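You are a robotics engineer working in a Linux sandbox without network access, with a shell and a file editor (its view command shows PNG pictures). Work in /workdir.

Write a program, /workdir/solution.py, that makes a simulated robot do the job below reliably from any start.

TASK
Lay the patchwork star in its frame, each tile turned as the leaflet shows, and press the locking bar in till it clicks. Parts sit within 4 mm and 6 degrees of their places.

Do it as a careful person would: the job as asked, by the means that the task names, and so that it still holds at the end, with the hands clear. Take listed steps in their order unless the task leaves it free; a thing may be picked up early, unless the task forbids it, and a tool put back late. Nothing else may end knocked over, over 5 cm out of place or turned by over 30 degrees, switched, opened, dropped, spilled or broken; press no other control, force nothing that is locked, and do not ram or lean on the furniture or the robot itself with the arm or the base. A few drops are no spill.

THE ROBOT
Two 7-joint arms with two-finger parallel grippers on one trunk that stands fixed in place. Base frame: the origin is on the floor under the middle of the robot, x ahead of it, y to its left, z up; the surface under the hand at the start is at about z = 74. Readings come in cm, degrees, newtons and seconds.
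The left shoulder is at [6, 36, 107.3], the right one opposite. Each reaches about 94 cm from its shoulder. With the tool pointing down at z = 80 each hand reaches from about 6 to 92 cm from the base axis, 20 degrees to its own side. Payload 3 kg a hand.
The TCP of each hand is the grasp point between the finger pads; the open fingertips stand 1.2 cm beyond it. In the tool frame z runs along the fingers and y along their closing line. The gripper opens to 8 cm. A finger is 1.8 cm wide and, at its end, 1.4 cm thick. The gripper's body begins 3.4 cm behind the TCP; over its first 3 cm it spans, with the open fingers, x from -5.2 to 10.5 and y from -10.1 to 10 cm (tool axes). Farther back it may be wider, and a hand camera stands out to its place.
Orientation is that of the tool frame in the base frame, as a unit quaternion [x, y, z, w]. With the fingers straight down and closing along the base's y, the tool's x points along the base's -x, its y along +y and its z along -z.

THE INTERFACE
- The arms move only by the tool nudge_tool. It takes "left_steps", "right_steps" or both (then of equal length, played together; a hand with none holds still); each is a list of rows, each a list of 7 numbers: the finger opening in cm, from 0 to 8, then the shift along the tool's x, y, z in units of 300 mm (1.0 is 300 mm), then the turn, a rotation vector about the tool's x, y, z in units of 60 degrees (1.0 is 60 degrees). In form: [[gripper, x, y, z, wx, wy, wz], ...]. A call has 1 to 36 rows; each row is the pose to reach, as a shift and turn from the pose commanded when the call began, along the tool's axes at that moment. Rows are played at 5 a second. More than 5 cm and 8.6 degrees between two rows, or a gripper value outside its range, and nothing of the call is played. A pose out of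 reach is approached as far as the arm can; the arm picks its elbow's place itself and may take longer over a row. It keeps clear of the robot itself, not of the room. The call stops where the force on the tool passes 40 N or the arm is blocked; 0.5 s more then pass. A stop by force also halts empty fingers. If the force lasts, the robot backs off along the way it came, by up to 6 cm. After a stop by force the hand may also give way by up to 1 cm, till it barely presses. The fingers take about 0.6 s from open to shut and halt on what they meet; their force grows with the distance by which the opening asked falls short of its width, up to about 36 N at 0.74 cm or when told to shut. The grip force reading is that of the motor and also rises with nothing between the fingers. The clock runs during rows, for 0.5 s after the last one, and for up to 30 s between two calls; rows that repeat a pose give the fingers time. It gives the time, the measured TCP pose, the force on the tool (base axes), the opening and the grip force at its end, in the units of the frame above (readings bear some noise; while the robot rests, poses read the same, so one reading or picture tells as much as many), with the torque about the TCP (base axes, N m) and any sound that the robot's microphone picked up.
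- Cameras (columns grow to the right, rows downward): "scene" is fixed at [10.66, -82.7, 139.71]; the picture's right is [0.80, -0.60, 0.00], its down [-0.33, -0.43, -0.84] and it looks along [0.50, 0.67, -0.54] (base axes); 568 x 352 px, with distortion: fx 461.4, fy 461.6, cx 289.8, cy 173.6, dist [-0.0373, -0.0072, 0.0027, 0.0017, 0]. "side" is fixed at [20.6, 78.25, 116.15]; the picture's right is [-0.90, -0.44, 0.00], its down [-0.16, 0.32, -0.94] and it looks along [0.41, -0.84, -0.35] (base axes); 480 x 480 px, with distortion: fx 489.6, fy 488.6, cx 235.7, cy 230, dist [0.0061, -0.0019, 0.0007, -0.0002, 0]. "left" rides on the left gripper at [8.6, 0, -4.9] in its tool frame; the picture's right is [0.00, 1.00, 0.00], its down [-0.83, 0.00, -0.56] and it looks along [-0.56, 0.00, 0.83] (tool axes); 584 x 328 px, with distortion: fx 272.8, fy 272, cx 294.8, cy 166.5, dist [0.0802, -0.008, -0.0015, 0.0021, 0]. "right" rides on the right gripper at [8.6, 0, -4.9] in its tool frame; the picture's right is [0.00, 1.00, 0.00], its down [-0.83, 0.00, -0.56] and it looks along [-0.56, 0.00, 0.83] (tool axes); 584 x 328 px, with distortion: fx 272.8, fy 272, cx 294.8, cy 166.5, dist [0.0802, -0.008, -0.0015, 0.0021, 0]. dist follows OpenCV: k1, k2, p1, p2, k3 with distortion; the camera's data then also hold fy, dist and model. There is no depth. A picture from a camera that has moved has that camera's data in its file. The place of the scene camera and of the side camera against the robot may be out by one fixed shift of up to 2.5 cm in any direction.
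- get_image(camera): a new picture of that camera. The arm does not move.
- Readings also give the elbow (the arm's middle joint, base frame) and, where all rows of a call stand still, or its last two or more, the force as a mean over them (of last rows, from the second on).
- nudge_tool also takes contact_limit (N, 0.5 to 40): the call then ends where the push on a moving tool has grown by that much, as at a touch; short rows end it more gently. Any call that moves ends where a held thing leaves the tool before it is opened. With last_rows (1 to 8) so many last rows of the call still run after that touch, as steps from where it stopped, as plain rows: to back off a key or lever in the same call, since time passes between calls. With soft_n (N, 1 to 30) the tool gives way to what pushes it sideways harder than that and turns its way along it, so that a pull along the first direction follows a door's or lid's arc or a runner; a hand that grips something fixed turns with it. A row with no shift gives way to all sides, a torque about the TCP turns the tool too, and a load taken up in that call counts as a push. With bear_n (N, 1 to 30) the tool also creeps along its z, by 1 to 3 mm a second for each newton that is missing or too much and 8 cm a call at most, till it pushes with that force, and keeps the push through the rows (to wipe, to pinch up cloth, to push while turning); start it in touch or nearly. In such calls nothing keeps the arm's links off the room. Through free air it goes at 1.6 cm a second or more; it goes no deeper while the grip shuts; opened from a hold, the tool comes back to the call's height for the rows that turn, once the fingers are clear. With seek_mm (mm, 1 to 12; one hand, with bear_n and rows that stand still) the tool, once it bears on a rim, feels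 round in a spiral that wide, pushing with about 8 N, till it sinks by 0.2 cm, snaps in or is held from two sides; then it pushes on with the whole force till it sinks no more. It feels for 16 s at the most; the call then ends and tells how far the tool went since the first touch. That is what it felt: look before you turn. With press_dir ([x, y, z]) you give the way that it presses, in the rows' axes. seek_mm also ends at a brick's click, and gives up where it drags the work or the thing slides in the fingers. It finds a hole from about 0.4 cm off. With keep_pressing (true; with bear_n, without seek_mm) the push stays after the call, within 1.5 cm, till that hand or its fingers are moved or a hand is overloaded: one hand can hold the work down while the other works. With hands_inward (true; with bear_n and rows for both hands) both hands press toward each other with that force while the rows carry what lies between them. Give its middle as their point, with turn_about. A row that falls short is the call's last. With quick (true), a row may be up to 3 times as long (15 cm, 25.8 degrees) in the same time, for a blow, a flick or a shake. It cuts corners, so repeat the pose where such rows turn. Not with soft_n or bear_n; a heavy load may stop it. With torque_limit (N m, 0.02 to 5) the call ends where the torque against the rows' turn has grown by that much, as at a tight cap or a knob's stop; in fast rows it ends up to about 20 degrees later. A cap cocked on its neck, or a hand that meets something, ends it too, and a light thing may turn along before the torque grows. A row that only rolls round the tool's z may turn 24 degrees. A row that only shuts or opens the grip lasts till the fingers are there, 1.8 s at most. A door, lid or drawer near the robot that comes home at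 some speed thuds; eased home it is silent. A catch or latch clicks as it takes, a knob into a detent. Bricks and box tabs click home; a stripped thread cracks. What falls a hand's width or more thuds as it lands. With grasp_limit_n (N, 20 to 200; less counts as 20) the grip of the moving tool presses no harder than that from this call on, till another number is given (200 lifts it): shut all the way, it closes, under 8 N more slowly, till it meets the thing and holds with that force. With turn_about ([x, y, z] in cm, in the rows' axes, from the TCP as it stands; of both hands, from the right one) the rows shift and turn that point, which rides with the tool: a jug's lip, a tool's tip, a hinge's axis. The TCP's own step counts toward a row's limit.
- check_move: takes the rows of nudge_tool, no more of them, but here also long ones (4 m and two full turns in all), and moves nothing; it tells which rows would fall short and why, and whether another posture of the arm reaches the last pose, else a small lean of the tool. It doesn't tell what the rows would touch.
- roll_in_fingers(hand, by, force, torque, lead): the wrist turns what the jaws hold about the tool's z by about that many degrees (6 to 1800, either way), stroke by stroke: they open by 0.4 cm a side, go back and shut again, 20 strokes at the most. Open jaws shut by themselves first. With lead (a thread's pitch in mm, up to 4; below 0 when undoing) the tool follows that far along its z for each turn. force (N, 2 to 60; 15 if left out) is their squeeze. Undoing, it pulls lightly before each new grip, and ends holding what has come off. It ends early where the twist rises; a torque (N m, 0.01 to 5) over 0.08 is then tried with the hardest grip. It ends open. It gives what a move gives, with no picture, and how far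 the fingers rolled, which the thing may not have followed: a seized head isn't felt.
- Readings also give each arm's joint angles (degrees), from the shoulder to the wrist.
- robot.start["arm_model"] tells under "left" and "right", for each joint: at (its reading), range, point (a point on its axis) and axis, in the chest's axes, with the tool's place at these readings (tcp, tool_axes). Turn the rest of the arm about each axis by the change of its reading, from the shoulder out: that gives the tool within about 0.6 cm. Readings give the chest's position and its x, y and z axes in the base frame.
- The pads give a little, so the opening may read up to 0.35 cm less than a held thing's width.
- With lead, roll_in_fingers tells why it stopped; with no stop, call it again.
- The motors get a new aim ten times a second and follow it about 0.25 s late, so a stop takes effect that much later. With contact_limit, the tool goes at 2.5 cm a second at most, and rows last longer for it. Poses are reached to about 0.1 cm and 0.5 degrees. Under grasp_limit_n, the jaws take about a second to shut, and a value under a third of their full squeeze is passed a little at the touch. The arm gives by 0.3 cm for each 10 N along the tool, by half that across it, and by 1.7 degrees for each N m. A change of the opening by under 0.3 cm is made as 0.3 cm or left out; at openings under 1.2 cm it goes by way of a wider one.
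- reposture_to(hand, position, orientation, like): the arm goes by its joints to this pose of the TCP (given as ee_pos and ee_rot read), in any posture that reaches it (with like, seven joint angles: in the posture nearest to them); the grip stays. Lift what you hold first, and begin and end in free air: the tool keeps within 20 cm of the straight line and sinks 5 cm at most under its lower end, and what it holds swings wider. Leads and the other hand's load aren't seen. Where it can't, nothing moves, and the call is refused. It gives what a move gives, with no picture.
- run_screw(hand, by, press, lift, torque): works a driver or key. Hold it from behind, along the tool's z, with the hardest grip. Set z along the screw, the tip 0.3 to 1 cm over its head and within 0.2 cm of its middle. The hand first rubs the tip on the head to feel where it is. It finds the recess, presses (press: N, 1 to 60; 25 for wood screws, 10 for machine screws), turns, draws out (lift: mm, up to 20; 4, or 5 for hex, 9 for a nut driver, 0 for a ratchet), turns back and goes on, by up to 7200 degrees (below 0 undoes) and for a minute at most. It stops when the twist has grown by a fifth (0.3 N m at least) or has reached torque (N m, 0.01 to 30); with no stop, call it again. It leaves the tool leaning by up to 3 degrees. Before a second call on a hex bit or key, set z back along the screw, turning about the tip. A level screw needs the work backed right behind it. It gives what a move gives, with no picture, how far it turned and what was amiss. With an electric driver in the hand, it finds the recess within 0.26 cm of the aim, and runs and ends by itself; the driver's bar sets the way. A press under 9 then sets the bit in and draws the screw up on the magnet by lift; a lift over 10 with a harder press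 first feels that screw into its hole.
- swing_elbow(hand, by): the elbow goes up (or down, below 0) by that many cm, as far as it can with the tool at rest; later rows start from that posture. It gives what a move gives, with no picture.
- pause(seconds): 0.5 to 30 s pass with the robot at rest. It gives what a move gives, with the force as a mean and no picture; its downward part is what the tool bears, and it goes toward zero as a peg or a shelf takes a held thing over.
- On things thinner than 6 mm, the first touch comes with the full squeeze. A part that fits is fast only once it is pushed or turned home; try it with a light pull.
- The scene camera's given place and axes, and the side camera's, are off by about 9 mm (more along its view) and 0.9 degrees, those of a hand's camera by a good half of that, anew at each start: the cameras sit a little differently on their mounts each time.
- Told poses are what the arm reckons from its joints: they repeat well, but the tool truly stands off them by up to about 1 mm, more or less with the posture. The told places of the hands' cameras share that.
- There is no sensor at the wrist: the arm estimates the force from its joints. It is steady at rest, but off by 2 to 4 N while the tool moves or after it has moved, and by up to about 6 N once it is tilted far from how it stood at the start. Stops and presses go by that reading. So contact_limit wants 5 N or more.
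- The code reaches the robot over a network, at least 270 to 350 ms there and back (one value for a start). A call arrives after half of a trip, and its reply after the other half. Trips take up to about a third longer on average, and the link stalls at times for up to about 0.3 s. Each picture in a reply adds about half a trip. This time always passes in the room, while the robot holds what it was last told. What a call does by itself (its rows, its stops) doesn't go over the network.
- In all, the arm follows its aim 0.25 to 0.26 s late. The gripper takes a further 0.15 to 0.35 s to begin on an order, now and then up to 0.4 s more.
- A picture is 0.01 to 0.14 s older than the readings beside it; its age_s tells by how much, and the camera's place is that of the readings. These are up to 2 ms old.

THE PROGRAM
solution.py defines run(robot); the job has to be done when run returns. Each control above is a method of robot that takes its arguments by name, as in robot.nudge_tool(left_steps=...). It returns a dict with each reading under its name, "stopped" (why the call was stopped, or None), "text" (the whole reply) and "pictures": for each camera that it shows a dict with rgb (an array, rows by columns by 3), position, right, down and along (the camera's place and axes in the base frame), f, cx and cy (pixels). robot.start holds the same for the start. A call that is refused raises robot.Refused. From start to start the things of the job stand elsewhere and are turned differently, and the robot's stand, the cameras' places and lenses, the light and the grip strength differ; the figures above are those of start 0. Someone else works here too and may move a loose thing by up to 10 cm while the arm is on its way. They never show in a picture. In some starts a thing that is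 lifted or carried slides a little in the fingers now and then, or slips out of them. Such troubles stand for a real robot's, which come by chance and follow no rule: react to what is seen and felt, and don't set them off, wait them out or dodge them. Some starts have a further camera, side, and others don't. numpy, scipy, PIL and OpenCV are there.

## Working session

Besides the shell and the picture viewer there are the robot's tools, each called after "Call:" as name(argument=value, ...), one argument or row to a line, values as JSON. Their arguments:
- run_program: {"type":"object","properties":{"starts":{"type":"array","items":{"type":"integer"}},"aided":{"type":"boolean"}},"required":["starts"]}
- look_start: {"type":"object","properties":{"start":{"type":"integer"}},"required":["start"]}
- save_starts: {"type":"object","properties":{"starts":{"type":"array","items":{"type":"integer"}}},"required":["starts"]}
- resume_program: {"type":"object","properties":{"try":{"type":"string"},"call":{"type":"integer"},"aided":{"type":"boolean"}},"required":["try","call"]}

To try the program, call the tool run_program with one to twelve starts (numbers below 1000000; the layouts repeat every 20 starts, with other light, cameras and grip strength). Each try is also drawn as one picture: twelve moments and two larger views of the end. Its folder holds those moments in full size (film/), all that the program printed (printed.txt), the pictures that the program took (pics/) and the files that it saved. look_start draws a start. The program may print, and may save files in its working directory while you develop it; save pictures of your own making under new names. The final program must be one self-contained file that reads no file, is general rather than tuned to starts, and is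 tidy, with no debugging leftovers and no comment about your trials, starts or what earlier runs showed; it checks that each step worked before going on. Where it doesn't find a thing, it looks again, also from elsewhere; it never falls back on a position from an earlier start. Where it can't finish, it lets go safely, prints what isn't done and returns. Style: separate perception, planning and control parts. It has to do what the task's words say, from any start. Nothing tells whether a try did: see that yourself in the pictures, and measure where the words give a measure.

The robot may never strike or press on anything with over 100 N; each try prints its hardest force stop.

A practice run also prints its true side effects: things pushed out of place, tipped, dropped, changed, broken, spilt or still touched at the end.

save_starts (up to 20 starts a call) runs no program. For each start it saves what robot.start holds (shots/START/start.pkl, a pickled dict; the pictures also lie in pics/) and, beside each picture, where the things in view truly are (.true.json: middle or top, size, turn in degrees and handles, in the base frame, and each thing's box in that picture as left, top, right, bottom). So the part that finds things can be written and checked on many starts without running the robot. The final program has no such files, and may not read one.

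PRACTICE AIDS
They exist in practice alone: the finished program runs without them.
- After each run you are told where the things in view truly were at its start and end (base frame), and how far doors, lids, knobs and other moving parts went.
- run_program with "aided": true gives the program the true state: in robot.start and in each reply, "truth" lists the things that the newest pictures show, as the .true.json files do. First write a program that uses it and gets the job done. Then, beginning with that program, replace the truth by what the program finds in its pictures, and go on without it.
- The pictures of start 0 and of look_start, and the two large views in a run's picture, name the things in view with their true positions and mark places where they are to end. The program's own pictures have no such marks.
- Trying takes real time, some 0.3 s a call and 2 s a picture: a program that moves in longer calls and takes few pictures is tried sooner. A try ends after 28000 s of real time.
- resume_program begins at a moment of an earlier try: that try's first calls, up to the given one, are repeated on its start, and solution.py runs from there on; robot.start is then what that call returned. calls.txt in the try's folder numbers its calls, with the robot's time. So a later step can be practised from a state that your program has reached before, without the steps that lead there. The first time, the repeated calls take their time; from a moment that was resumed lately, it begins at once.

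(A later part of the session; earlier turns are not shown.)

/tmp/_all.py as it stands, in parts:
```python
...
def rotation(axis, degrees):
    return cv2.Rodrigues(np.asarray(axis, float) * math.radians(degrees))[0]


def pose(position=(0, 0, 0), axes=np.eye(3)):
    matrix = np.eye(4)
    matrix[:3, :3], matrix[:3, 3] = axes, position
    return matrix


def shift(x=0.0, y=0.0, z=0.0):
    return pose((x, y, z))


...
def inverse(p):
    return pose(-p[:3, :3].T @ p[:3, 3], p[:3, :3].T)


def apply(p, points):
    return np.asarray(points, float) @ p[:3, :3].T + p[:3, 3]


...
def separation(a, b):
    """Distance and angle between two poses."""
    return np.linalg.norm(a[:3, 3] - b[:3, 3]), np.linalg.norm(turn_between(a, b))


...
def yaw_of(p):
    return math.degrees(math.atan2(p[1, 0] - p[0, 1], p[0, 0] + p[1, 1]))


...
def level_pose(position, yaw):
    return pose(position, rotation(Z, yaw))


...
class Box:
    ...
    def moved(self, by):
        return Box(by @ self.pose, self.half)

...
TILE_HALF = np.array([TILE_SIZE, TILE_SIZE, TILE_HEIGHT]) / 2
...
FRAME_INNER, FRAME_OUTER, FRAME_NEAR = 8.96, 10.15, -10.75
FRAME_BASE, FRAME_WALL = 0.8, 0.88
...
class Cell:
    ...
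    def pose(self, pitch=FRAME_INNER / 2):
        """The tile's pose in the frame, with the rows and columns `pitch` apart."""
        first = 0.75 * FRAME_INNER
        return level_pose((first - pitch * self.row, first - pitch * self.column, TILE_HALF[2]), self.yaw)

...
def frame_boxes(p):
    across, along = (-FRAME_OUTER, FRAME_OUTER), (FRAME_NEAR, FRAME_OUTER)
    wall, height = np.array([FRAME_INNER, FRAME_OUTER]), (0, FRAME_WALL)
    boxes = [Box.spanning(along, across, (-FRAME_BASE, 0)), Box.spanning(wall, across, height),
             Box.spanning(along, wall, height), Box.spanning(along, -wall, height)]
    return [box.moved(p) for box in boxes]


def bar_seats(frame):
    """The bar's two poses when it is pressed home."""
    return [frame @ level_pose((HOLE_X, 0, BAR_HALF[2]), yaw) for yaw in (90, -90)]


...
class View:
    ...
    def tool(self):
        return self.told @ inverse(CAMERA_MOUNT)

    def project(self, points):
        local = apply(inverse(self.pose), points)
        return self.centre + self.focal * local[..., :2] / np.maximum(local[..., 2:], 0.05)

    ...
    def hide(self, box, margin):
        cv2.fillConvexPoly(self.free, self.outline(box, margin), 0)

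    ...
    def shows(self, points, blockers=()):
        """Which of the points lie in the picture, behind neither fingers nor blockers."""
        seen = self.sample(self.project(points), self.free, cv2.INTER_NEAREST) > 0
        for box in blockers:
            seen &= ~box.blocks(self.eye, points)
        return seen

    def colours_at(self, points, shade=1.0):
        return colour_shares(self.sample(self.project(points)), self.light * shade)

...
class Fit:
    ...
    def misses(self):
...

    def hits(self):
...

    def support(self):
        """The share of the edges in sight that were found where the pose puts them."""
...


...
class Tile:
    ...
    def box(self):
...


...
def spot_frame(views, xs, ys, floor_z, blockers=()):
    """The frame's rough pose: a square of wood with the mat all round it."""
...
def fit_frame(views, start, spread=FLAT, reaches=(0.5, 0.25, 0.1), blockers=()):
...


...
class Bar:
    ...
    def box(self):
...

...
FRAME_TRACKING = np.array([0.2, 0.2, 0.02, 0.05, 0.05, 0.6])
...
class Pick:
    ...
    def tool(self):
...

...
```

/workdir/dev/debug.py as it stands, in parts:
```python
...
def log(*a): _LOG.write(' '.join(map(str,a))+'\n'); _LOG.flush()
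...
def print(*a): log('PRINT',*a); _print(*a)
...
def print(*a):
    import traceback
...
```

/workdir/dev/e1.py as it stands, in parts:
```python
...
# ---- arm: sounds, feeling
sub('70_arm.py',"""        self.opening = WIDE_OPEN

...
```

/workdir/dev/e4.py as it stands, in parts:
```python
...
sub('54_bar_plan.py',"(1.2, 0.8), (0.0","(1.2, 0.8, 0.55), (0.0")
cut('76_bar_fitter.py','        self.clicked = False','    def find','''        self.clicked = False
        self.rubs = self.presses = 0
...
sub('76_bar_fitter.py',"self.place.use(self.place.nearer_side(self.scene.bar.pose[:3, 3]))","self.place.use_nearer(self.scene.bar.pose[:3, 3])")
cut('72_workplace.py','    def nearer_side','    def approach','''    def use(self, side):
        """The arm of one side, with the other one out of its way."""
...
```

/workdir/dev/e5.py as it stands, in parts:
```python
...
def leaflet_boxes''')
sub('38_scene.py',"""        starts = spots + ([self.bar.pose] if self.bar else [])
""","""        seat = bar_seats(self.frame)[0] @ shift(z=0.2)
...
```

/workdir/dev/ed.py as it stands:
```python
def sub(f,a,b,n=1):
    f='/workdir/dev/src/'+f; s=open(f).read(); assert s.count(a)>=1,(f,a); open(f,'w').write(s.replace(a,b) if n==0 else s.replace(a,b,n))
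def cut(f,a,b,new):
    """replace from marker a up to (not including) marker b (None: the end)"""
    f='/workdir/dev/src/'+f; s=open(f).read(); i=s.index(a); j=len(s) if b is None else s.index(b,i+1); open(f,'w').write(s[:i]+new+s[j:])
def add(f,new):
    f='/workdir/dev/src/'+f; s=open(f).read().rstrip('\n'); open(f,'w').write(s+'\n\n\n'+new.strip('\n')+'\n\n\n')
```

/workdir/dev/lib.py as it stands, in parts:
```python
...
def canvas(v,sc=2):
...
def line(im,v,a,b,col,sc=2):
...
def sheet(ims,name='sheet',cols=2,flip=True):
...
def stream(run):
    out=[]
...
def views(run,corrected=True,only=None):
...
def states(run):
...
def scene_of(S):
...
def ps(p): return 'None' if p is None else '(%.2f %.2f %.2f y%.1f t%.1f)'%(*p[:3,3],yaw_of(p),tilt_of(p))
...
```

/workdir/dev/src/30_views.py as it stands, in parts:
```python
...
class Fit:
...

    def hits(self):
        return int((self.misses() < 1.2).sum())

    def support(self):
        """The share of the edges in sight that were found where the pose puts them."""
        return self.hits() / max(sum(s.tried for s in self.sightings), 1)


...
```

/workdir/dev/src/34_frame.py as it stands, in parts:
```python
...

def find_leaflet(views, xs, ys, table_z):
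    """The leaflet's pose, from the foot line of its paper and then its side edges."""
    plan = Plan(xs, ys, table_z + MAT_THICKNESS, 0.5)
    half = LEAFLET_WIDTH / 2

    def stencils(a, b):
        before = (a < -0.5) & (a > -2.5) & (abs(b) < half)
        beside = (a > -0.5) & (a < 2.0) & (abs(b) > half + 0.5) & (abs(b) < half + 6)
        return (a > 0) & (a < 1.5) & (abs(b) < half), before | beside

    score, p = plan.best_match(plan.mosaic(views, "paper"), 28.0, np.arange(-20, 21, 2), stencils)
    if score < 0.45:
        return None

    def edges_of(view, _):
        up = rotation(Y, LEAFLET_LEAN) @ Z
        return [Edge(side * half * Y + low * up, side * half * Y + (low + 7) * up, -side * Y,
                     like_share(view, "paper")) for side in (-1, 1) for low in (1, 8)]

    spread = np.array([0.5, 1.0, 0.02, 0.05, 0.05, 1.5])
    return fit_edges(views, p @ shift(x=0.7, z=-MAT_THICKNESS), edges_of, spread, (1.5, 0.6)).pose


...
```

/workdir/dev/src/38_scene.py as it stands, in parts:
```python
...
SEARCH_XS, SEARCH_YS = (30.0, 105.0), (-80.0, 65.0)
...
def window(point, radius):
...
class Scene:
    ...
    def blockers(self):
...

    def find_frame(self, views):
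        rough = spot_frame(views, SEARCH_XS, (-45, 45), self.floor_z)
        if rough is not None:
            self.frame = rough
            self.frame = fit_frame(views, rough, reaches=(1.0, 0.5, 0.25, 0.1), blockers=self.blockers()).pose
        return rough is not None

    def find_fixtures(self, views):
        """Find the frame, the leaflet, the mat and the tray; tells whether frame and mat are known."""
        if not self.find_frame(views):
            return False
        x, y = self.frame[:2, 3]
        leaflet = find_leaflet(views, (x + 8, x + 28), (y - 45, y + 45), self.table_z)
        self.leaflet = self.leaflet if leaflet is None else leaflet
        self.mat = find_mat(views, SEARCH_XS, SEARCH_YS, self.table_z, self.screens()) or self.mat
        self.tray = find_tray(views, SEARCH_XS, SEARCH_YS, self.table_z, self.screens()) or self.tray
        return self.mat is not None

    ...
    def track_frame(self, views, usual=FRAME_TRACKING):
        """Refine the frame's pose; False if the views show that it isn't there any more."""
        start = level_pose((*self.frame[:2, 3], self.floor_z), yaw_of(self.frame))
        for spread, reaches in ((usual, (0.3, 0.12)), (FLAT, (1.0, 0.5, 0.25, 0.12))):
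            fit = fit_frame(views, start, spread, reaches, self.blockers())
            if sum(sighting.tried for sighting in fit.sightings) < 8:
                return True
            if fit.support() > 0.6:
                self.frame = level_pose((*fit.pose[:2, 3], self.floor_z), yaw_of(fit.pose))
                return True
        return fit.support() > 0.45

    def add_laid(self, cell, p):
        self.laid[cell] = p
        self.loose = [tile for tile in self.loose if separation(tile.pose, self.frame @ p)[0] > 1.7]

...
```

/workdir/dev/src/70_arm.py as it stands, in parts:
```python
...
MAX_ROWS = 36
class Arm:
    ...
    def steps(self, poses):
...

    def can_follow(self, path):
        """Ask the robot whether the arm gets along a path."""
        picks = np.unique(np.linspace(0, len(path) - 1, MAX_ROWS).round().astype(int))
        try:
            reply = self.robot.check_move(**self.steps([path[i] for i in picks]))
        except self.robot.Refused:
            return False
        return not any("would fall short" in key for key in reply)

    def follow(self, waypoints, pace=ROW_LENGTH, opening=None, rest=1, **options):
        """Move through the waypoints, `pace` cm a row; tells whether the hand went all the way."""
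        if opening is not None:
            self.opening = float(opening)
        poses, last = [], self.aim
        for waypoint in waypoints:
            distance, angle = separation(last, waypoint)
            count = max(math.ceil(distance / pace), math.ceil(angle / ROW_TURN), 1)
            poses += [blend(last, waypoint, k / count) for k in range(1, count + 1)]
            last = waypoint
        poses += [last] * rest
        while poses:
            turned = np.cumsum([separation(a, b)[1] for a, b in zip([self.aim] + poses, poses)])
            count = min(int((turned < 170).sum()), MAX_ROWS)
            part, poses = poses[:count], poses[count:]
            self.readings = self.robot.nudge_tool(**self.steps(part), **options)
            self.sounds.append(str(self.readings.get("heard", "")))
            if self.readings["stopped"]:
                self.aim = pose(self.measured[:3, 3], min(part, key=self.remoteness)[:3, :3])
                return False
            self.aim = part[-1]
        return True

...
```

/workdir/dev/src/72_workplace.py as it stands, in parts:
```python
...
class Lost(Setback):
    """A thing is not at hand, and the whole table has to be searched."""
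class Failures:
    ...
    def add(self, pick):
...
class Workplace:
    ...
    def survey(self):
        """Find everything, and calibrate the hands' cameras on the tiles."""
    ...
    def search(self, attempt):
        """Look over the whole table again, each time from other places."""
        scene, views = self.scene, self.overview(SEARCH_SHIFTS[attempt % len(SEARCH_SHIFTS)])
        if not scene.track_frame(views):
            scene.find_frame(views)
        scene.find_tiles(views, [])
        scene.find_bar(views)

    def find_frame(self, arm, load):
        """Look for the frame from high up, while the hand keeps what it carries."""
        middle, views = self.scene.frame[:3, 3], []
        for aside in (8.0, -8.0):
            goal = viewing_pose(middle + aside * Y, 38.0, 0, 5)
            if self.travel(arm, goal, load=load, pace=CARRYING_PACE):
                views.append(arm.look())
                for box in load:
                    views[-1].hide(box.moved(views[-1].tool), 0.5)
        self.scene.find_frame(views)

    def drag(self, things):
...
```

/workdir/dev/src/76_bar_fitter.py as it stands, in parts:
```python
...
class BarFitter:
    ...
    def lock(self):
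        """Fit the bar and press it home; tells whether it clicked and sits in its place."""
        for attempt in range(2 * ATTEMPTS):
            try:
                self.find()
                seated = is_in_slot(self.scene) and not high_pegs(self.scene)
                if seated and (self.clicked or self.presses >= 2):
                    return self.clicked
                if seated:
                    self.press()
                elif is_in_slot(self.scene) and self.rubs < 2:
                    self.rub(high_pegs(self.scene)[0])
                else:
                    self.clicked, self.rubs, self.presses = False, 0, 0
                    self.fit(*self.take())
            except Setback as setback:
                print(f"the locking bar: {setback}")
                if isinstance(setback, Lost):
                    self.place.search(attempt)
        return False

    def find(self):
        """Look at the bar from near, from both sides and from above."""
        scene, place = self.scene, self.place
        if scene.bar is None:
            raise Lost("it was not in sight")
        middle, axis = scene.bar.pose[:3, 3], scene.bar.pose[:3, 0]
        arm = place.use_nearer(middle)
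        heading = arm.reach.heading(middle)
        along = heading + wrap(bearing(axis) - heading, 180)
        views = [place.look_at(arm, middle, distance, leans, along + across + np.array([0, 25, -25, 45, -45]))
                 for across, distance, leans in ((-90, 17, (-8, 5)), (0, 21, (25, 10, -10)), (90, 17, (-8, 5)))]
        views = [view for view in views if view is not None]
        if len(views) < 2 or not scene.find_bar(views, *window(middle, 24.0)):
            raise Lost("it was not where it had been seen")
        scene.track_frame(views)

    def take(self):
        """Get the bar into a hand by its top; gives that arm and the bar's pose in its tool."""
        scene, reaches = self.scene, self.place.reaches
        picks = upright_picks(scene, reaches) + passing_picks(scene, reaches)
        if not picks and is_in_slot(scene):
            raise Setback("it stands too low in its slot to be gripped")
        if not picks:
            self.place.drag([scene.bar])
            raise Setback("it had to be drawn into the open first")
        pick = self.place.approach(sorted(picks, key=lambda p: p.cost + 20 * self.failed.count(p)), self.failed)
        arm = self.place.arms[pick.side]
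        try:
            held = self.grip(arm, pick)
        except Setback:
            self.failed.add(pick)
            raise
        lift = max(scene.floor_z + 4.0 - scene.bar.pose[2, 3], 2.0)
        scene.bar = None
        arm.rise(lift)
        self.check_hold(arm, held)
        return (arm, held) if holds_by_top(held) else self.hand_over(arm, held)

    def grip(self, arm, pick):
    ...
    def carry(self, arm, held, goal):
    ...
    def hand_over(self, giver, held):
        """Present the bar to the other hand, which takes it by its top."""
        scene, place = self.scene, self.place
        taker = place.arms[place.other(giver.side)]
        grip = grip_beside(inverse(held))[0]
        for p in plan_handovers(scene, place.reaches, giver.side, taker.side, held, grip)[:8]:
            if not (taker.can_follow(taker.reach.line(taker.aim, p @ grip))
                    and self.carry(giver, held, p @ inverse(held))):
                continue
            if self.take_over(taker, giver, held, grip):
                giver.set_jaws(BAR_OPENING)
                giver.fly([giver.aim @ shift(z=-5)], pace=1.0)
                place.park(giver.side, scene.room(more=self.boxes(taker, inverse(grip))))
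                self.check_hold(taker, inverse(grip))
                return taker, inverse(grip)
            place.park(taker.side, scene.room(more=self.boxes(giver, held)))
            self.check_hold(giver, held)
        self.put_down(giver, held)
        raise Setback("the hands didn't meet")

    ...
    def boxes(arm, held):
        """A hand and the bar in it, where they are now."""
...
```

```bash
cd /workdir; cat > /tmp/e.py <<'EOF'
exec(open('/workdir/dev/ed.py').read())
cut('38_scene.py','    def find_frame(self, views):','    def find_fixtures','''    def find_frame(self, views):
        """Find the frame, near where it was if that is known; tells whether its edges bear it out."""
        before = self.frame
        area = (SEARCH_XS, (-45, 45)) if before is None else window(before[:3, 3], 24.0)
        self.frame = spot_frame(views, *area, self.floor_z)
        if self.frame is not None:
            fit = fit_frame(views, self.frame, reaches=(1.0, 0.5, 0.25, 0.1), blockers=self.blockers())
            self.frame = fit.pose if fit.hits() >= 16 and fit.support() > 0.3 else None
        found = self.frame is not None
        self.frame = self.frame if found else before
        return found

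''')
sub('72_workplace.py','''                    views[-1].hide(box.moved(views[-1].tool), 0.5)
        self.scene.find_frame(views)''','''                    views[-1].hide(box.moved(views[-1].tool), 0.5)
        if not self.scene.track_frame(views):
            self.scene.find_frame(views)''')
cut('70_arm.py','    def can_follow(self, path):','    def follow(','''    def hindrance(self, path):
        """Ask the robot what would keep the arm from following a path; empty if nothing would."""
        picks = np.unique(np.linspace(0, len(path) - 1, MAX_ROWS).round().astype(int))
        try:
            reply = self.robot.check_move(**self.steps([path[i] for i in picks]))
        except self.robot.Refused as refusal:
            return repr(refusal)
        return "".join(str(why) for key, why in reply.items() if "would fall short" in key)

    def can_follow(self, path):
        return not self.hindrance(path)

''')
sub('76_bar_fitter.py','''            if not (taker.can_follow(taker.reach.line(taker.aim, p @ grip))
                    and self.carry(giver, held, p @ inverse(held))):
                continue
''','''            hindrance = taker.hindrance(taker.reach.line(taker.aim, p @ grip))
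            if (hindrance and "other arm" not in hindrance) or not self.carry(giver, held, p @ inverse(held)):
                continue
''')
sub('76_bar_fitter.py','''        scene.track_frame(views)

    def take(self):''','''        if separation(scene.bar.pose, bar_seats(scene.frame)[0])[0] < 3.0 and not scene.track_frame(views):
            raise Lost("the frame was not where it had been seen")

    def take(self):''')
sub('76_bar_fitter.py','''                if isinstance(setback, Lost):
                    self.place.search(attempt)''','''                if isinstance(setback, Lost) or attempt % 4 == 3:
                    self.place.search(attempt)''')
sub('76_bar_fitter.py','''        try:
            held = self.grip(arm, pick)
        except Setback:
            self.failed.add(pick)
            raise
        lift''','''        self.failed.add(pick)
        held = self.grip(arm, pick)
        lift''')
EOF
python3 /tmp/e.py
cat > dev/t23.py <<'EOF'
exec(open('/workdir/dev/lib.py').read())
for s in range(20):
    cams,V=survey(s); sc=Scene(); vs=V[:8]
    r=spot_frame(vs,SEARCH_XS,(-45,45),sc.floor_z); sc.frame=r
    fit=fit_frame(vs,r,reaches=(1.0,0.5,0.25,0.1))
    m=fit.misses()
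    print(s,ps(fit.pose),fit.hits(),'%.2f'%fit.support(),len(m),(m<3).sum(),sum(x.tried for x in fit.sightings),flush=True)
run='/workdir/runs/016_start16'
cams,V=views(run,only=range(0,13))
S=states(run)[0][2]; sc=scene_of(S); sc.bar=None
held=pose((-1.52,0,1.7),rotation(X,180))
for v in V[10:12]:
    for b in Bar(held).boxes(): v.hide(b.moved(v.tool),0.5)
for d in ((0.2,-0.45),(3,2),(-7,6),(9,-3)):
    sc.frame=shift(*d)@S['frame']; a=sc.track_frame(V[10:12]); f=ps(sc.frame); sc.frame=shift(*d)@S['frame']
    print(d,a,f,sc.find_frame(V[10:12]),ps(sc.frame))
EOF
python3 dev/t23.py
```

```text
0 (68.20 -8.93 75.75 y-0.6 t0.0) 116 0.83 128 128 140
1 (61.92 -4.41 75.71 y-0.4 t0.2) 144 0.95 152 152 152
2 (71.71 -4.20 75.82 y-0.1 t0.3) 100 0.54 172 170 186
3 (67.52 1.09 75.94 y0.5 t0.2) 213 0.95 223 223 225
4 (61.64 6.05 75.60 y-0.4 t0.3) 147 0.62 210 200 239
5 (62.24 5.45 76.18 y0.3 t0.2) 150 0.64 224 207 234
6 (67.44 -10.38 75.70 y0.7 t0.1) 79 0.64 105 104 123
7 (72.37 -4.21 75.96 y0.1 t0.1) 175 0.96 180 180 183
8 (62.07 -4.07 75.89 y0.3 t0.2) 146 0.97 150 150 150
9 (67.12 -9.59 75.83 y-0.0 t0.2) 121 0.98 123 123 123
10 (62.14 -3.98 75.59 y0.7 t0.1) 135 0.87 156 156 156
11 (72.10 1.99 75.61 y-0.3 t0.1) 77 0.33 191 179 231
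12 (66.64 -9.77 75.78 y-0.1 t0.1) 92 0.77 113 112 119
13 (66.92 -3.72 75.85 y0.1 t0.0) 154 0.88 167 164 175
14 (62.51 -3.46 75.88 y0.1 t0.2) 147 0.92 157 157 160
15 (62.00 -8.71 75.63 y0.8 t0.1) 99 0.88 112 112 112
16 (72.51 1.81 76.01 y0.3 t0.1) 195 0.88 208 208 221
17 (62.19 -4.33 75.75 y-0.3 t0.1) 143 0.95 151 151 151
18 (62.63 0.74 75.83 y0.1 t0.1) 168 0.87 186 186 193
19 (61.95 0.47 76.02 y0.7 t0.2) 140 0.74 184 174 189
(0.2, -0.45) True (72.38 0.72 75.79 y0.2 t0.0) True (72.20 1.23 75.78 y-0.0 t0.0)
(3, 2) True (74.32 2.18 75.79 y-0.7 t0.0) True (72.20 1.23 75.78 y-0.0 t0.0)
(-7, 6) False (65.18 7.17 75.79 y0.2 t0.0) True (72.20 1.23 75.78 y-0.0 t0.0)
(9, -3) False (81.18 -1.83 75.79 y0.2 t0.0) True (72.20 1.23 75.78 y-0.0 t0.0)
```

```bash
cd /workdir; cat > dev/t24.py <<'EOF'
exec(open('/workdir/dev/lib.py').read())
import re
mid=(FRAME_INNER+FRAME_OUTER)/2
ts_=np.linspace(-9.5,9.5,20)
TOPS=np.array([(mid,t,FRAME_WALL) for t in ts_]+[(t,s*mid,FRAME_WALL) for t in ts_ for s in(-1,1)]+[(FRAME_NEAR+0.45,t*0.9,0) for t in ts_])
OUT=np.array([(FRAME_OUTER+0.8,t,-FRAME_BASE) for t in ts_]+[(t,s*(FRAME_OUTER+0.8),-FRAME_BASE) for t in ts_ for s in(-1,1)]+[(FRAME_NEAR-0.8,t*0.9,-FRAME_BASE) for t in ts_])
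def score(v,p,bl):
    a=apply(p,TOPS); a=a[v.shows(a,bl)]; b=apply(p,OUT); b=b[v.shows(b,bl+frame_boxes(p))]
    ca=v.colours_at(a) if len(a) else None; cb=v.colours_at(b) if len(b) else None
    w=lambda c: np.maximum(c['beech'],c['walnut']).mean() if c else np.nan
    return w(ca),w(cb),len(a),len(b)
rng=np.random.default_rng(0)
for run in ['012_start16','012_start3','012_start9','012_start12']:
    run='/workdir/runs/'+run; L=open(run+'/log.txt').read().split('\n'); ST=states(run); calls=[]; S=None
    for l in L:
        m=re.match(r'  #(\d+) pic (\d+)',l)
        if m: n,pic=int(m[1]),int(m[2])
        m=re.match(r'track_frame -> True \((\S+) (\S+) (\S+) y(\S+) ',l)
        if m and pic>20: calls.append((pic,level_pose([float(x) for x in m.groups()[:3]],float(m[4])),[s for k,w,s in ST if k<=n][-1]))
    calls=calls[::2]
    cams,V=views(run,only=[c[0] for c in calls]); good=[]; fp=[]
    for pic,p,S in calls:
        sc=scene_of(S); v=V[pic]; sc.loose=[]
        if stream and 4<stream.__dict__.setdefault(run,None or [x[2] for x in stream(run)] if run not in stream.__dict__ else 0)[pic]<5: v.hide(Box(v.tool@shift(z=0.75),TILE_HALF+0.3),0.3)
        sc.frame=p; good.append(score(v,p,sc.blockers()))
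        for k in range(3):
            d=rng.uniform(1.2,8); a=rng.uniform(0,360); sc.frame=shift(*(d*rotation(Z,a)@X))@p; st=sc.frame
            if sc.track_frame([v]) and separation(sc.frame,p)[0]>0.5: fp.append((pic,d,sc.frame is st)+score(v,sc.frame,sc.blockers()))
    print(run,len(calls)); print(np.array(good).T); print(np.array(fp),flush=True)
EOF
python3 dev/t24.py
```

```text
/workdir/runs/012_start16 19
[[ 1.    1.    1.    1.    1.    1.    1.    1.    1.    1.    1.    1.    1.    1.    1.    1.     nan  1.    0.56]
 [ 0.    0.    0.    0.     nan   nan   nan  0.    0.    0.    0.    0.    0.    0.    0.    0.     nan  0.83  0.  ]
 [31.   68.   46.   60.    8.   13.   26.   31.   11.   11.   12.   21.    7.    7.    8.   13.    0.   15.   18.  ]
 [11.   19.   19.   38.    0.    0.    0.   20.   11.   14.   15.   23.    8.    7.    7.   13.    0.   20.   20.  ]]
[[ 21.     1.48   0.     0.68   0.    34.    11.  ]
 [ 37.     5.38   1.     0.      nan  12.     0.  ]
 [ 37.     5.86   1.     0.43    nan  14.     0.  ]
 [ 41.     5.88   1.     0.32    nan  12.     0.  ]
 [ 45.     7.55   1.     0.73   0.9   16.    17.  ]
 [ 49.     5.24   1.     0.22   0.67  18.    12.  ]
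 [ 49.     2.74   0.     0.07   0.    32.    16.  ]
 [ 53.     7.16   1.     0.89   1.     9.     7.  ]
 [ 57.     4.26   1.     1.     1.    10.    12.  ]
 [ 66.     3.95   1.     1.     1.    10.    11.  ]
 [ 66.     1.82   0.     0.     0.    15.    16.  ]
 [ 70.     3.68   1.     0.     1.     8.    15.  ]
 [ 74.     4.6    1.     0.04   0.87  11.    13.  ]
 [ 74.     5.42   1.     0.67   1.    12.     8.  ]
 [ 78.     7.65   1.     0.78    nan  13.     0.  ]
 [ 78.     4.8    1.     1.     1.     7.     7.  ]
 [ 86.     1.3    1.     1.     0.15  12.    13.  ]
 [ 90.     2.21   1.      nan    nan   0.     0.  ]
 [ 90.     7.25   1.      nan    nan   0.     0.  ]
 [ 90.     4.46   1.      nan    nan   0.     0.  ]
 [100.     5.38   1.     0.     0.    43.     4.  ]]
/workdir/runs/012_start3 18
[[ 1.    1.    1.    1.    1.    1.    1.    1.    1.    0.83  0.96  0.99  1.    0.82  1.    1.    1.    0.91]
 [ 0.    0.    0.    0.    0.    0.    0.    0.    0.    0.    0.    0.    0.    0.    0.    0.    0.91  0.  ]
 [54.   63.   44.   35.   50.   65.   51.   42.   32.   27.   36.   39.   32.   22.   32.   32.   11.   38.  ]
 [40.   20.   15.   11.   33.   18.   16.   11.   11.   16.   16.   33.   11.   16.   16.   11.   20.   20.  ]]
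[[21.    6.35  0.    1.    0.42 31.   34.  ]
 [25.    2.96  0.    1.    0.   44.   18.  ]
 [29.    2.05  1.    0.8   1.   39.   13.  ]
 [33.    6.71  1.    0.4   0.08 30.   13.  ]
 [33.    3.16  1.    0.52  0.   27.    9.  ]
 [37.    7.72  1.    0.76  0.11 37.   19.  ]
 [41.    1.49  1.    0.5   1.   64.   36.  ]
 [61.    5.74  0.    0.24  0.99 33.   18.  ]
 [65.    2.16  1.    0.1   0.   51.   35.  ]
 [65.    6.06  1.    0.45  0.5  37.   36.  ]
 [69.    2.52  0.    0.06  0.   31.   10.  ]
 [73.    4.76  1.    0.32  0.42 20.   19.  ]
 [84.    4.6   0.    0.39  0.   33.   17.  ]]
/workdir/runs/012_start9 18
[[ 1.    1.    1.    1.    1.    1.    1.    1.    0.8   0.79  0.79  0.93  1.    0.92  1.    1.    1.    1.  ]
 [ 0.    0.    0.    0.    0.5   0.    0.27  0.01  0.    0.    0.    0.02  0.    0.    0.    0.    0.85   nan]
 [67.   68.   41.   53.   42.   37.   46.   50.   49.   64.   39.   39.   32.   22.   32.   39.   11.   14.  ]
 [39.   20.   16.   40.   22.   16.   15.   33.   32.   17.   16.   32.   11.   16.   16.   40.   20.    0.  ]]
[[21.    1.7   0.    0.41  0.   69.   39.  ]
 [25.    5.78  1.    0.58  0.21 38.   14.  ]
 [25.    6.03  0.    0.9   0.39 42.   18.  ]
 [29.    2.54  0.    0.33  0.43 45.   30.  ]
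 [29.    4.52  0.    0.6   0.52 47.   31.  ]
 [33.    2.44  0.    0.61  0.3  54.   57.  ]
 [33.    6.65  1.    0.99  0.35 30.   33.  ]
 [33.    6.73  1.    0.38  0.06 39.   20.  ]
 [37.    3.8   1.    0.03  0.04 39.   27.  ]
 [49.    3.97  0.    0.74  0.38 38.   32.  ]
 [53.    6.78  1.    0.4   0.59 37.   38.  ]
 [65.    4.44  1.    0.12  0.92 43.   29.  ]
 [69.    2.03  0.    0.21  0.67 29.   30.  ]
 [69.    5.85  1.    0.3   0.21 22.   24.  ]
 [73.    1.47  1.    0.54  0.   28.   14.  ]
 [73.    5.07  1.    0.22  1.   30.   11.  ]
 [87.    6.14  1.    0.04  0.06 36.   35.  ]
 [98.    5.93  0.    0.09  0.04  7.   27.  ]
 [98.    2.39  0.    0.     nan  9.    0.  ]
 [98.    3.67  0.    0.    0.   12.   20.  ]]
/workdir/runs/012_start12 19
[[ 1.    1.    1.    1.    1.    1.    1.    1.    0.79  0.73  0.74  0.84  1.    1.    1.    1.    1.    1.    0.83]
 [ 0.    0.    0.    0.    0.    0.    0.    0.    0.    0.    0.    0.    0.    0.    0.    0.    0.91  0.     nan]
 [65.   46.   39.   55.   42.   43.   43.   51.   41.   44.   34.   31.   32.   26.   29.   39.   11.   10.   13.  ]
 [38.   19.   16.   40.   11.   16.   19.   34.   11.   17.   15.   10.   11.   20.   20.   40.   20.   18.    0.  ]]
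[[ 25.     6.57   1.     0.77   0.61  48.    26.  ]
 [ 25.     2.71   1.     0.36   0.45  54.    20.  ]
 [ 25.     1.28   0.     0.67   0.    64.    20.  ]
 [ 33.     3.88   0.     0.56   0.4   52.    55.  ]
 [ 37.     2.13   0.     0.07   0.46  46.    26.  ]
 [ 37.     3.52   1.     0.51   0.88  47.    15.  ]
 [ 41.     4.44   1.     0.76   0.11  54.    19.  ]
 [ 41.     1.69   0.     0.62   1.    42.    16.  ]
 [ 49.     5.58   0.     0.12   0.05  43.    40.  ]
 [ 53.     4.73   0.     0.02   0.92  45.    13.  ]
 [ 53.     1.48   1.     0.48   1.    41.    13.  ]
 [ 57.     3.86   0.     0.19   0.95  37.    16.  ]
 [ 75.     1.84   0.     0.81   1.    30.    11.  ]
 [ 75.     3.4    1.     0.64   0.57  28.    11.  ]
 [ 93.     5.12   0.     0.3    0.39  43.    33.  ]
 [ 98.     5.77   1.     0.91   0.92  11.    12.  ]
 [112.     5.92   1.      nan   1.     0.     2.  ]
 [112.     6.18   1.      nan   0.1    0.    10.  ]
 [112.     4.35   0.     0.     0.    22.    20.  ]
 [126.     7.81   0.     0.     0.     8.     7.  ]]
```

```bash
cd /workdir; cat > /tmp/e.py <<'EOF'
exec(open('/workdir/dev/ed.py').read())
sub('30_views.py','''    def hits(self):
        return int((self.misses() < 1.2).sum())

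    def support(self):
        """The share of the edges in sight that were found where the pose puts them."""
        return self.hits() / max(sum(s.tried for s in self.sightings), 1)
''','''    def tried(self):
        return sum(s.tried for s in self.sightings)

    def hits(self, within=1.2):
        return int((self.misses() < within).sum())

    def support(self, within=1.2):
        """The share of the edges in sight that were found where the pose puts them."""
        return self.hits(within) / max(self.tried(), 1)
''')
sub('34_frame.py','''def find_leaflet(''','''def frame_contour(beyond, z):
    """Points along the frame's three walls, so far beyond their outer faces."""
    side = FRAME_OUTER + beyond
    return np.array([(*point, z) for t in np.linspace(-FRAME_INNER, FRAME_INNER, 20)
                     for point in ((side, t), (t, side), (t, -side))])


def wall_match(views, p, blockers):
    """How well the views show wood on the walls of a frame at this pose, and none outside them."""
    tops, outside = [1.0], [0.0]
    for view in views:
        points = apply(p, frame_contour((FRAME_INNER - FRAME_OUTER) / 2, FRAME_WALL))
        shares = view.colours_at(points)
        tops.extend(np.maximum(shares["beech"], shares["walnut"])[view.shows(points, blockers)])
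        points = apply(p, frame_contour(0.8, -FRAME_BASE))
        outside.extend(view.colours_at(points)["beech"][view.shows(points, [*blockers, *frame_boxes(p)])])
    return np.mean(tops) - np.mean(outside)


def find_leaflet(''')
sub('38_scene.py','fit.hits() >= 16 and fit.support() > 0.3','fit.hits(3.0) >= 16 and fit.support(3.0) > 0.55')
cut('38_scene.py','''            if sum(sighting.tried for''','    def add_laid','''            if fit.tried() < 8:
                return True
            if fit.support() > 0.6 and wall_match(views, fit.pose, self.blockers()) > 0.45:
                self.frame = level_pose((*fit.pose[:2, 3], self.floor_z), yaw_of(fit.pose))
                return True
        return fit.support() > 0.45 and wall_match(views, start, self.blockers()) > 0.75

''')
sub('72_workplace.py','''        if not self.scene.track_frame(views):
            self.scene.find_frame(views)''','''        self.scene.find_frame(views)''')
sub('72_workplace.py','''        if not scene.track_frame(views):
            scene.find_frame(views)
        scene.find_tiles''','''        scene.find_frame(views)
        scene.find_tiles''')
sub('38_scene.py','''            self.frame = fit.pose if fit.hits(3.0)''','''            level = level_pose((*fit.pose[:2, 3], self.floor_z), yaw_of(fit.pose))
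            self.frame = level if fit.hits(3.0)''')
EOF
python3 /tmp/e.py
python3 - <<'EOF'
s=open('/workdir/dev/t24.py').read()
s=s.replace("sc.frame=p; good.append(score(v,p,sc.blockers()))","sc.frame=p; good.append((wall_match([v],p,sc.blockers()),sc.track_frame([v]),separation(sc.frame,p)[0]))")
s=s.replace("calls=calls[::2]","calls=calls[1::2]")
open('/workdir/dev/t24.py','w').write(s)
EOF
python3 dev/t24.py
```

```text
/workdir/runs/012_start16 18
[[1.   1.   1.   0.98 1.   1.   1.   1.   1.   0.59 0.81 0.86 1.   0.13 0.94 1.   1.   0.58]
 [1.   1.   1.   1.   1.   1.   1.   1.   1.   1.   1.   1.   1.   0.   1.   1.   1.   1.  ]
 [0.01 0.01 0.01 0.01 0.01 0.01 0.02 0.01 0.01 0.01 0.01 0.01 0.01 0.   0.   0.01 0.03 0.01]]
[[24.    5.53  1.    0.55   nan 16.    0.  ]
 [24.    1.48  0.    0.75   nan 20.    0.  ]
 [28.    5.33  1.    0.95   nan 11.    0.  ]
 [28.    4.9   1.    0.62   nan 16.    0.  ]
 [28.    6.75  0.    0.78  1.   33.   15.  ]
 [32.    7.07  1.    0.2   0.25 10.   12.  ]
 [75.    5.42  0.    0.54  0.55 26.   11.  ]]
/workdir/runs/012_start3 17
[[1.   1.   1.   1.   1.   1.   1.   1.   1.   1.   1.   1.   1.   1.   1.   1.   0.82]
 [1.   1.   1.   1.   1.   1.   1.   1.   1.   1.   1.   1.   1.   1.   1.   1.   1.  ]
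 [0.   0.   0.   0.01 0.01 0.   0.01 0.   0.01 0.   0.01 0.   0.01 0.06 0.03 0.12 0.02]]
[[24.    5.38  1.    0.62   nan 21.    0.  ]
 [24.    6.09  1.    0.68   nan 22.    0.  ]
 [28.    6.35  1.    1.    0.12  9.    8.  ]
 [32.    3.54  1.    0.53  0.   13.    7.  ]
 [32.    7.77  1.    0.46  1.   13.    8.  ]
 [32.    2.96  1.    1.     nan 16.    0.  ]
 [36.    7.24  1.    1.     nan 14.    0.  ]
 [36.    5.19  1.    0.77  1.   14.   17.  ]
 [40.    3.16  1.    0.     nan  8.    0.  ]
 [44.    7.72  1.    0.38   nan 16.    0.  ]
 [44.    4.96  1.    0.34   nan 14.    0.  ]
 [48.    4.02  1.    0.9    nan 13.    0.  ]
 [56.    3.79  1.    0.     nan 14.    0.  ]
 [60.    6.47  0.    0.     nan 10.    0.  ]
 [64.    3.54  0.    1.    0.19 14.   16.  ]
 [68.    5.74  1.    0.64  1.   14.    9.  ]
 [72.    2.16  1.    0.    0.    8.    8.  ]
 [79.    5.02  1.    0.97  0.95 12.   14.  ]
 [83.    7.88  1.    1.     nan  3.    0.  ]
 [83.    1.24  1.    1.    0.    7.    8.  ]
 [87.    7.85  0.    0.95  0.25 19.   23.  ]
 [87.    3.37  1.     nan  0.88  0.   24.  ]
 [87.    5.77  1.     nan  0.95  0.   20.  ]]
/workdir/runs/012_start9 18
[[1.   0.93 1.   1.   1.   1.   1.   1.   1.   1.   1.   1.   1.   1.   1.   1.   0.77 0.94]
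 [1.   1.   1.   1.   1.   1.   1.   1.   1.   1.   1.   1.   1.   1.   1.   1.   1.   1.  ]
 [0.   0.   0.   0.01 0.   0.   0.   0.   0.01 0.   0.   0.   0.01 0.   0.01 0.   0.36 0.  ]]
[[ 24.     2.41   1.     0.14   0.33   7.     9.  ]
 [ 24.     1.8    1.     0.22    nan   9.     0.  ]
 [ 28.     7.14   1.     0.92   1.    11.     7.  ]
 [ 28.     7.42   1.     0.5     nan  20.     0.  ]
 [ 32.     7.11   1.     0.14   0.38  14.     8.  ]
 [ 36.     5.78   1.     0.      nan  13.     0.  ]
 [ 36.     6.03   1.     0.57   0.31  14.     9.  ]
 [ 36.     4.65   0.     0.86    nan  11.     0.  ]
 [ 40.     1.83   1.     0.      nan   8.     0.  ]
 [ 40.     2.54   1.     1.      nan  11.     0.  ]
 [ 40.     4.52   1.     1.     1.    12.    14.  ]
 [ 44.     2.44   1.     1.     1.    16.    15.  ]
 [ 44.     6.65   1.     0.25   0.16  11.     8.  ]
 [ 44.     6.73   1.     0.33    nan  10.     0.  ]
 [ 48.     1.64   1.     0.94   0.    31.    20.  ]
 [ 52.     7.96   1.     0.     0.     8.     9.  ]
 [ 56.     6.02   1.     0.22   0.35   9.    20.  ]
 [ 56.     6.63   1.     0.     0.    15.    15.  ]
 [ 56.     6.62   1.     0.9    0.92  10.    12.  ]
 [ 60.     3.66   1.     0.      nan  13.     0.  ]
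 [ 60.     4.88   1.     0.7    1.    10.     8.  ]
 [ 60.     3.97   1.     1.     1.     8.     8.  ]
 [ 68.     6.94   1.     1.     0.99  15.    14.  ]
 [ 72.     7.41   1.     0.94    nan  12.     0.  ]
 [ 72.     3.2    1.     1.     0.     7.     8.  ]
 [ 79.     5.08   1.     0.     0.11  11.     9.  ]
 [ 79.     3.86   1.     0.02   0.     9.     8.  ]
 [ 79.     4.44   1.     0.     1.    12.    13.  ]
 [ 90.     7.3    0.     0.89   0.19  19.    23.  ]
 [ 90.     1.47   0.     0.96   0.04  24.    24.  ]
 [ 90.     5.07   0.     0.74   0.14  30.    28.  ]
 [101.     6.14   1.     0.02   0.    12.    11.  ]]
/workdir/runs/012_start12 19
[[1.   1.   1.   1.   1.   1.   1.   1.   1.   1.   1.   1.   1.   1.   1.   1.   0.59 1.   0.7 ]
 [1.   1.   1.   1.   1.   1.   1.   1.   1.   1.   1.   1.   1.   1.   1.   1.   1.   1.   1.  ]
 [0.   0.   0.01 0.01 0.   0.16 0.01 0.01 0.01 0.   0.   0.   0.06 0.01 0.02 0.02 0.   0.   0.  ]]
[[ 24.     5.04   1.     0.17   0.14   6.     7.  ]
 [ 24.     7.31   1.     0.57    nan  23.     0.  ]
 [ 28.     5.93   1.     0.54   0.    13.     7.  ]
 [ 28.     2.39   1.     0.25    nan   8.     0.  ]
 [ 28.     3.67   1.     0.54   0.22  13.     9.  ]
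 [ 32.     7.62   1.     0.85   0.75  13.     8.  ]
 [ 36.     6.57   1.     0.86   1.    14.     8.  ]
 [ 36.     2.71   1.     0.38    nan   9.     0.  ]
 [ 36.     1.28   0.     0.89    nan  11.     0.  ]
 [ 40.     6.07   1.     0.26    nan  17.     0.  ]
 [ 40.     2.88   1.     0.      nan  13.     0.  ]
 [ 44.     5.21   1.     0.      nan  10.     0.  ]
 [ 52.     6.79   1.     0.56    nan   9.     0.  ]
 [ 52.     1.69   1.     1.     0.96  10.    12.  ]
 [ 56.     5.14   1.     1.     1.     8.    10.  ]
 [ 56.     7.83   1.     0.12   1.     8.     8.  ]
 [ 56.     4.27   1.     0.      nan  11.     0.  ]
 [ 63.     1.76   1.     0.     0.    12.    13.  ]
 [ 70.     4.73   1.     0.62    nan   8.     0.  ]
 [ 74.     3.86   1.     0.     1.    11.    13.  ]
 [ 81.     6.89   1.     0.1    0.08   7.    13.  ]
 [ 81.     6.8    1.     0.12   0.     8.     7.  ]
 [ 92.     1.84   1.     1.     0.09  11.    11.  ]
 [ 92.     3.4    0.     1.     0.1    9.    10.  ]
 [ 96.     7.87   0.     0.97   0.31  19.    25.  ]
 [123.     4.79   1.      nan   0.     0.    11.  ]
 [123.     6.49   1.     0.     0.     3.    13.  ]
 [123.     5.12   1.      nan    nan   0.     0.  ]
 [129.     5.77   1.     0.08   0.    12.    11.  ]]
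```

```bash
cd /workdir; cat > dev/t25.py <<'EOF'
exec(open('/workdir/dev/lib.py').read())
import re
ims=[]
for run in ['012_start16','012_start12']:
    run='/workdir/runs/'+run; L=open(run+'/log.txt').read().split('\n'); ST=states(run); calls=[]; S=None
    for l in L:
        m=re.match(r'  #(\d+) pic (\d+)',l)
        if m: n,pic=int(m[1]),int(m[2])
        m=re.match(r'track_frame -> True \((\S+) (\S+) (\S+) y(\S+) ',l)
        if m and pic>20: calls.append((pic,level_pose([float(x) for x in m.groups()[:3]],float(m[4])),[s for k,w,s in ST if k<=n][-1]))
    cams,V=views(run,only=[c[0] for c in calls]); G=[x[2] for x in stream(run)]
    for pic,p,S in calls:
        sc=scene_of(S); v=V[pic]
        if 4<G[pic]<5: v.hide(Box(v.tool@shift(z=0.75),TILE_HALF+0.1),0.2)
        sc.frame=p; w=wall_match([v],p,sc.blockers()); fit=fit_frame([v],p,FRAME_TRACKING,(0.3,0.12),sc.blockers())
        print(pic,'%.2f %d %.2f'%(w,fit.tried(),fit.support()),end=' | ')
        if w<0.75:
            im=canvas(v,1)
            for q in apply(p,frame_contour(-0.6,FRAME_WALL)),apply(p,frame_contour(0.8,-FRAME_BASE)):
                for u in v.project(q[v.shows(q,sc.blockers())]): cv2.circle(im,tuple(u.astype(int).tolist()),3,(255,0,0),1)
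            ims.append(im)
    print()
sheet(ims[:6],cols=2)
EOF
python3 dev/t25.py
```

```text
21 1.00 16 0.94 | 24 1.00 9 1.00 | 25 1.00 32 0.94 | 28 1.00 11 1.00 | 29 1.00 25 0.92 | 32 1.00 12 1.00 | 33 0.99 29 0.97 | 34 0.98 29 0.97 | 37 1.00 7 1.00 | 38 1.00 22 1.00 | 41 1.00 10 1.00 | 42 1.00 26 1.00 | 45 1.00 13 1.00 | 46 1.00 15 1.00 | 49 1.00 19 1.00 | 50 1.00 26 1.00 | 53 1.00 4 1.00 | 54 1.00 20 1.00 | 57 1.00 13 1.00 | 58 0.59 18 1.00 | 66 1.00 5 1.00 | 67 0.81 19 1.00 | 70 1.00 19 1.00 | 71 0.86 27 1.00 | 74 1.00 2 1.00 | 75 1.00 16 1.00 | 78 1.00 16 1.00 | 79 0.13 15 1.00 | 82 1.00 2 1.00 | 83 0.94 16 1.00 | 86 1.00 12 1.00 | 87 1.00 31 0.94 | 90 1.00 0 0.00 | 93 1.00 43 0.86 | 94 1.00 44 0.91 | 97 0.58 18 0.72 | 100 0.56 18 0.72 | 
21 1.00 34 1.00 | 24 1.00 3 0.67 | 25 1.00 27 0.81 | 28 1.00 4 1.00 | 29 1.00 26 1.00 | 32 1.00 12 0.83 | 33 1.00 25 1.00 | 36 1.00 9 1.00 | 37 0.99 22 1.00 | 40 1.00 4 1.00 | 41 1.00 22 1.00 | 44 1.00 17 0.94 | 45 1.00 25 0.84 | 48 1.00 20 0.95 | 49 1.00 26 0.92 | 52 1.00 8 1.00 | 53 0.69 20 1.00 | 56 1.00 36 1.00 | 57 0.49 18 1.00 | 63 1.00 4 1.00 | 64 0.52 21 1.00 | 70 1.00 8 1.00 | 71 0.76 20 1.00 | 74 1.00 2 1.00 | 75 1.00 16 1.00 | 81 1.00 31 1.00 | 82 1.00 20 0.90 | 88 1.00 14 1.00 | 89 1.00 18 1.00 | 92 1.00 12 1.00 | 93 1.00 29 0.97 | 96 1.00 19 0.74 | 98 1.00 37 0.95 | 101 0.59 6 1.00 | 112 1.00 4 1.00 | 123 1.00 0 0.00 | 126 0.86 6 1.00 | 129 0.70 6 1.00 | 
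```

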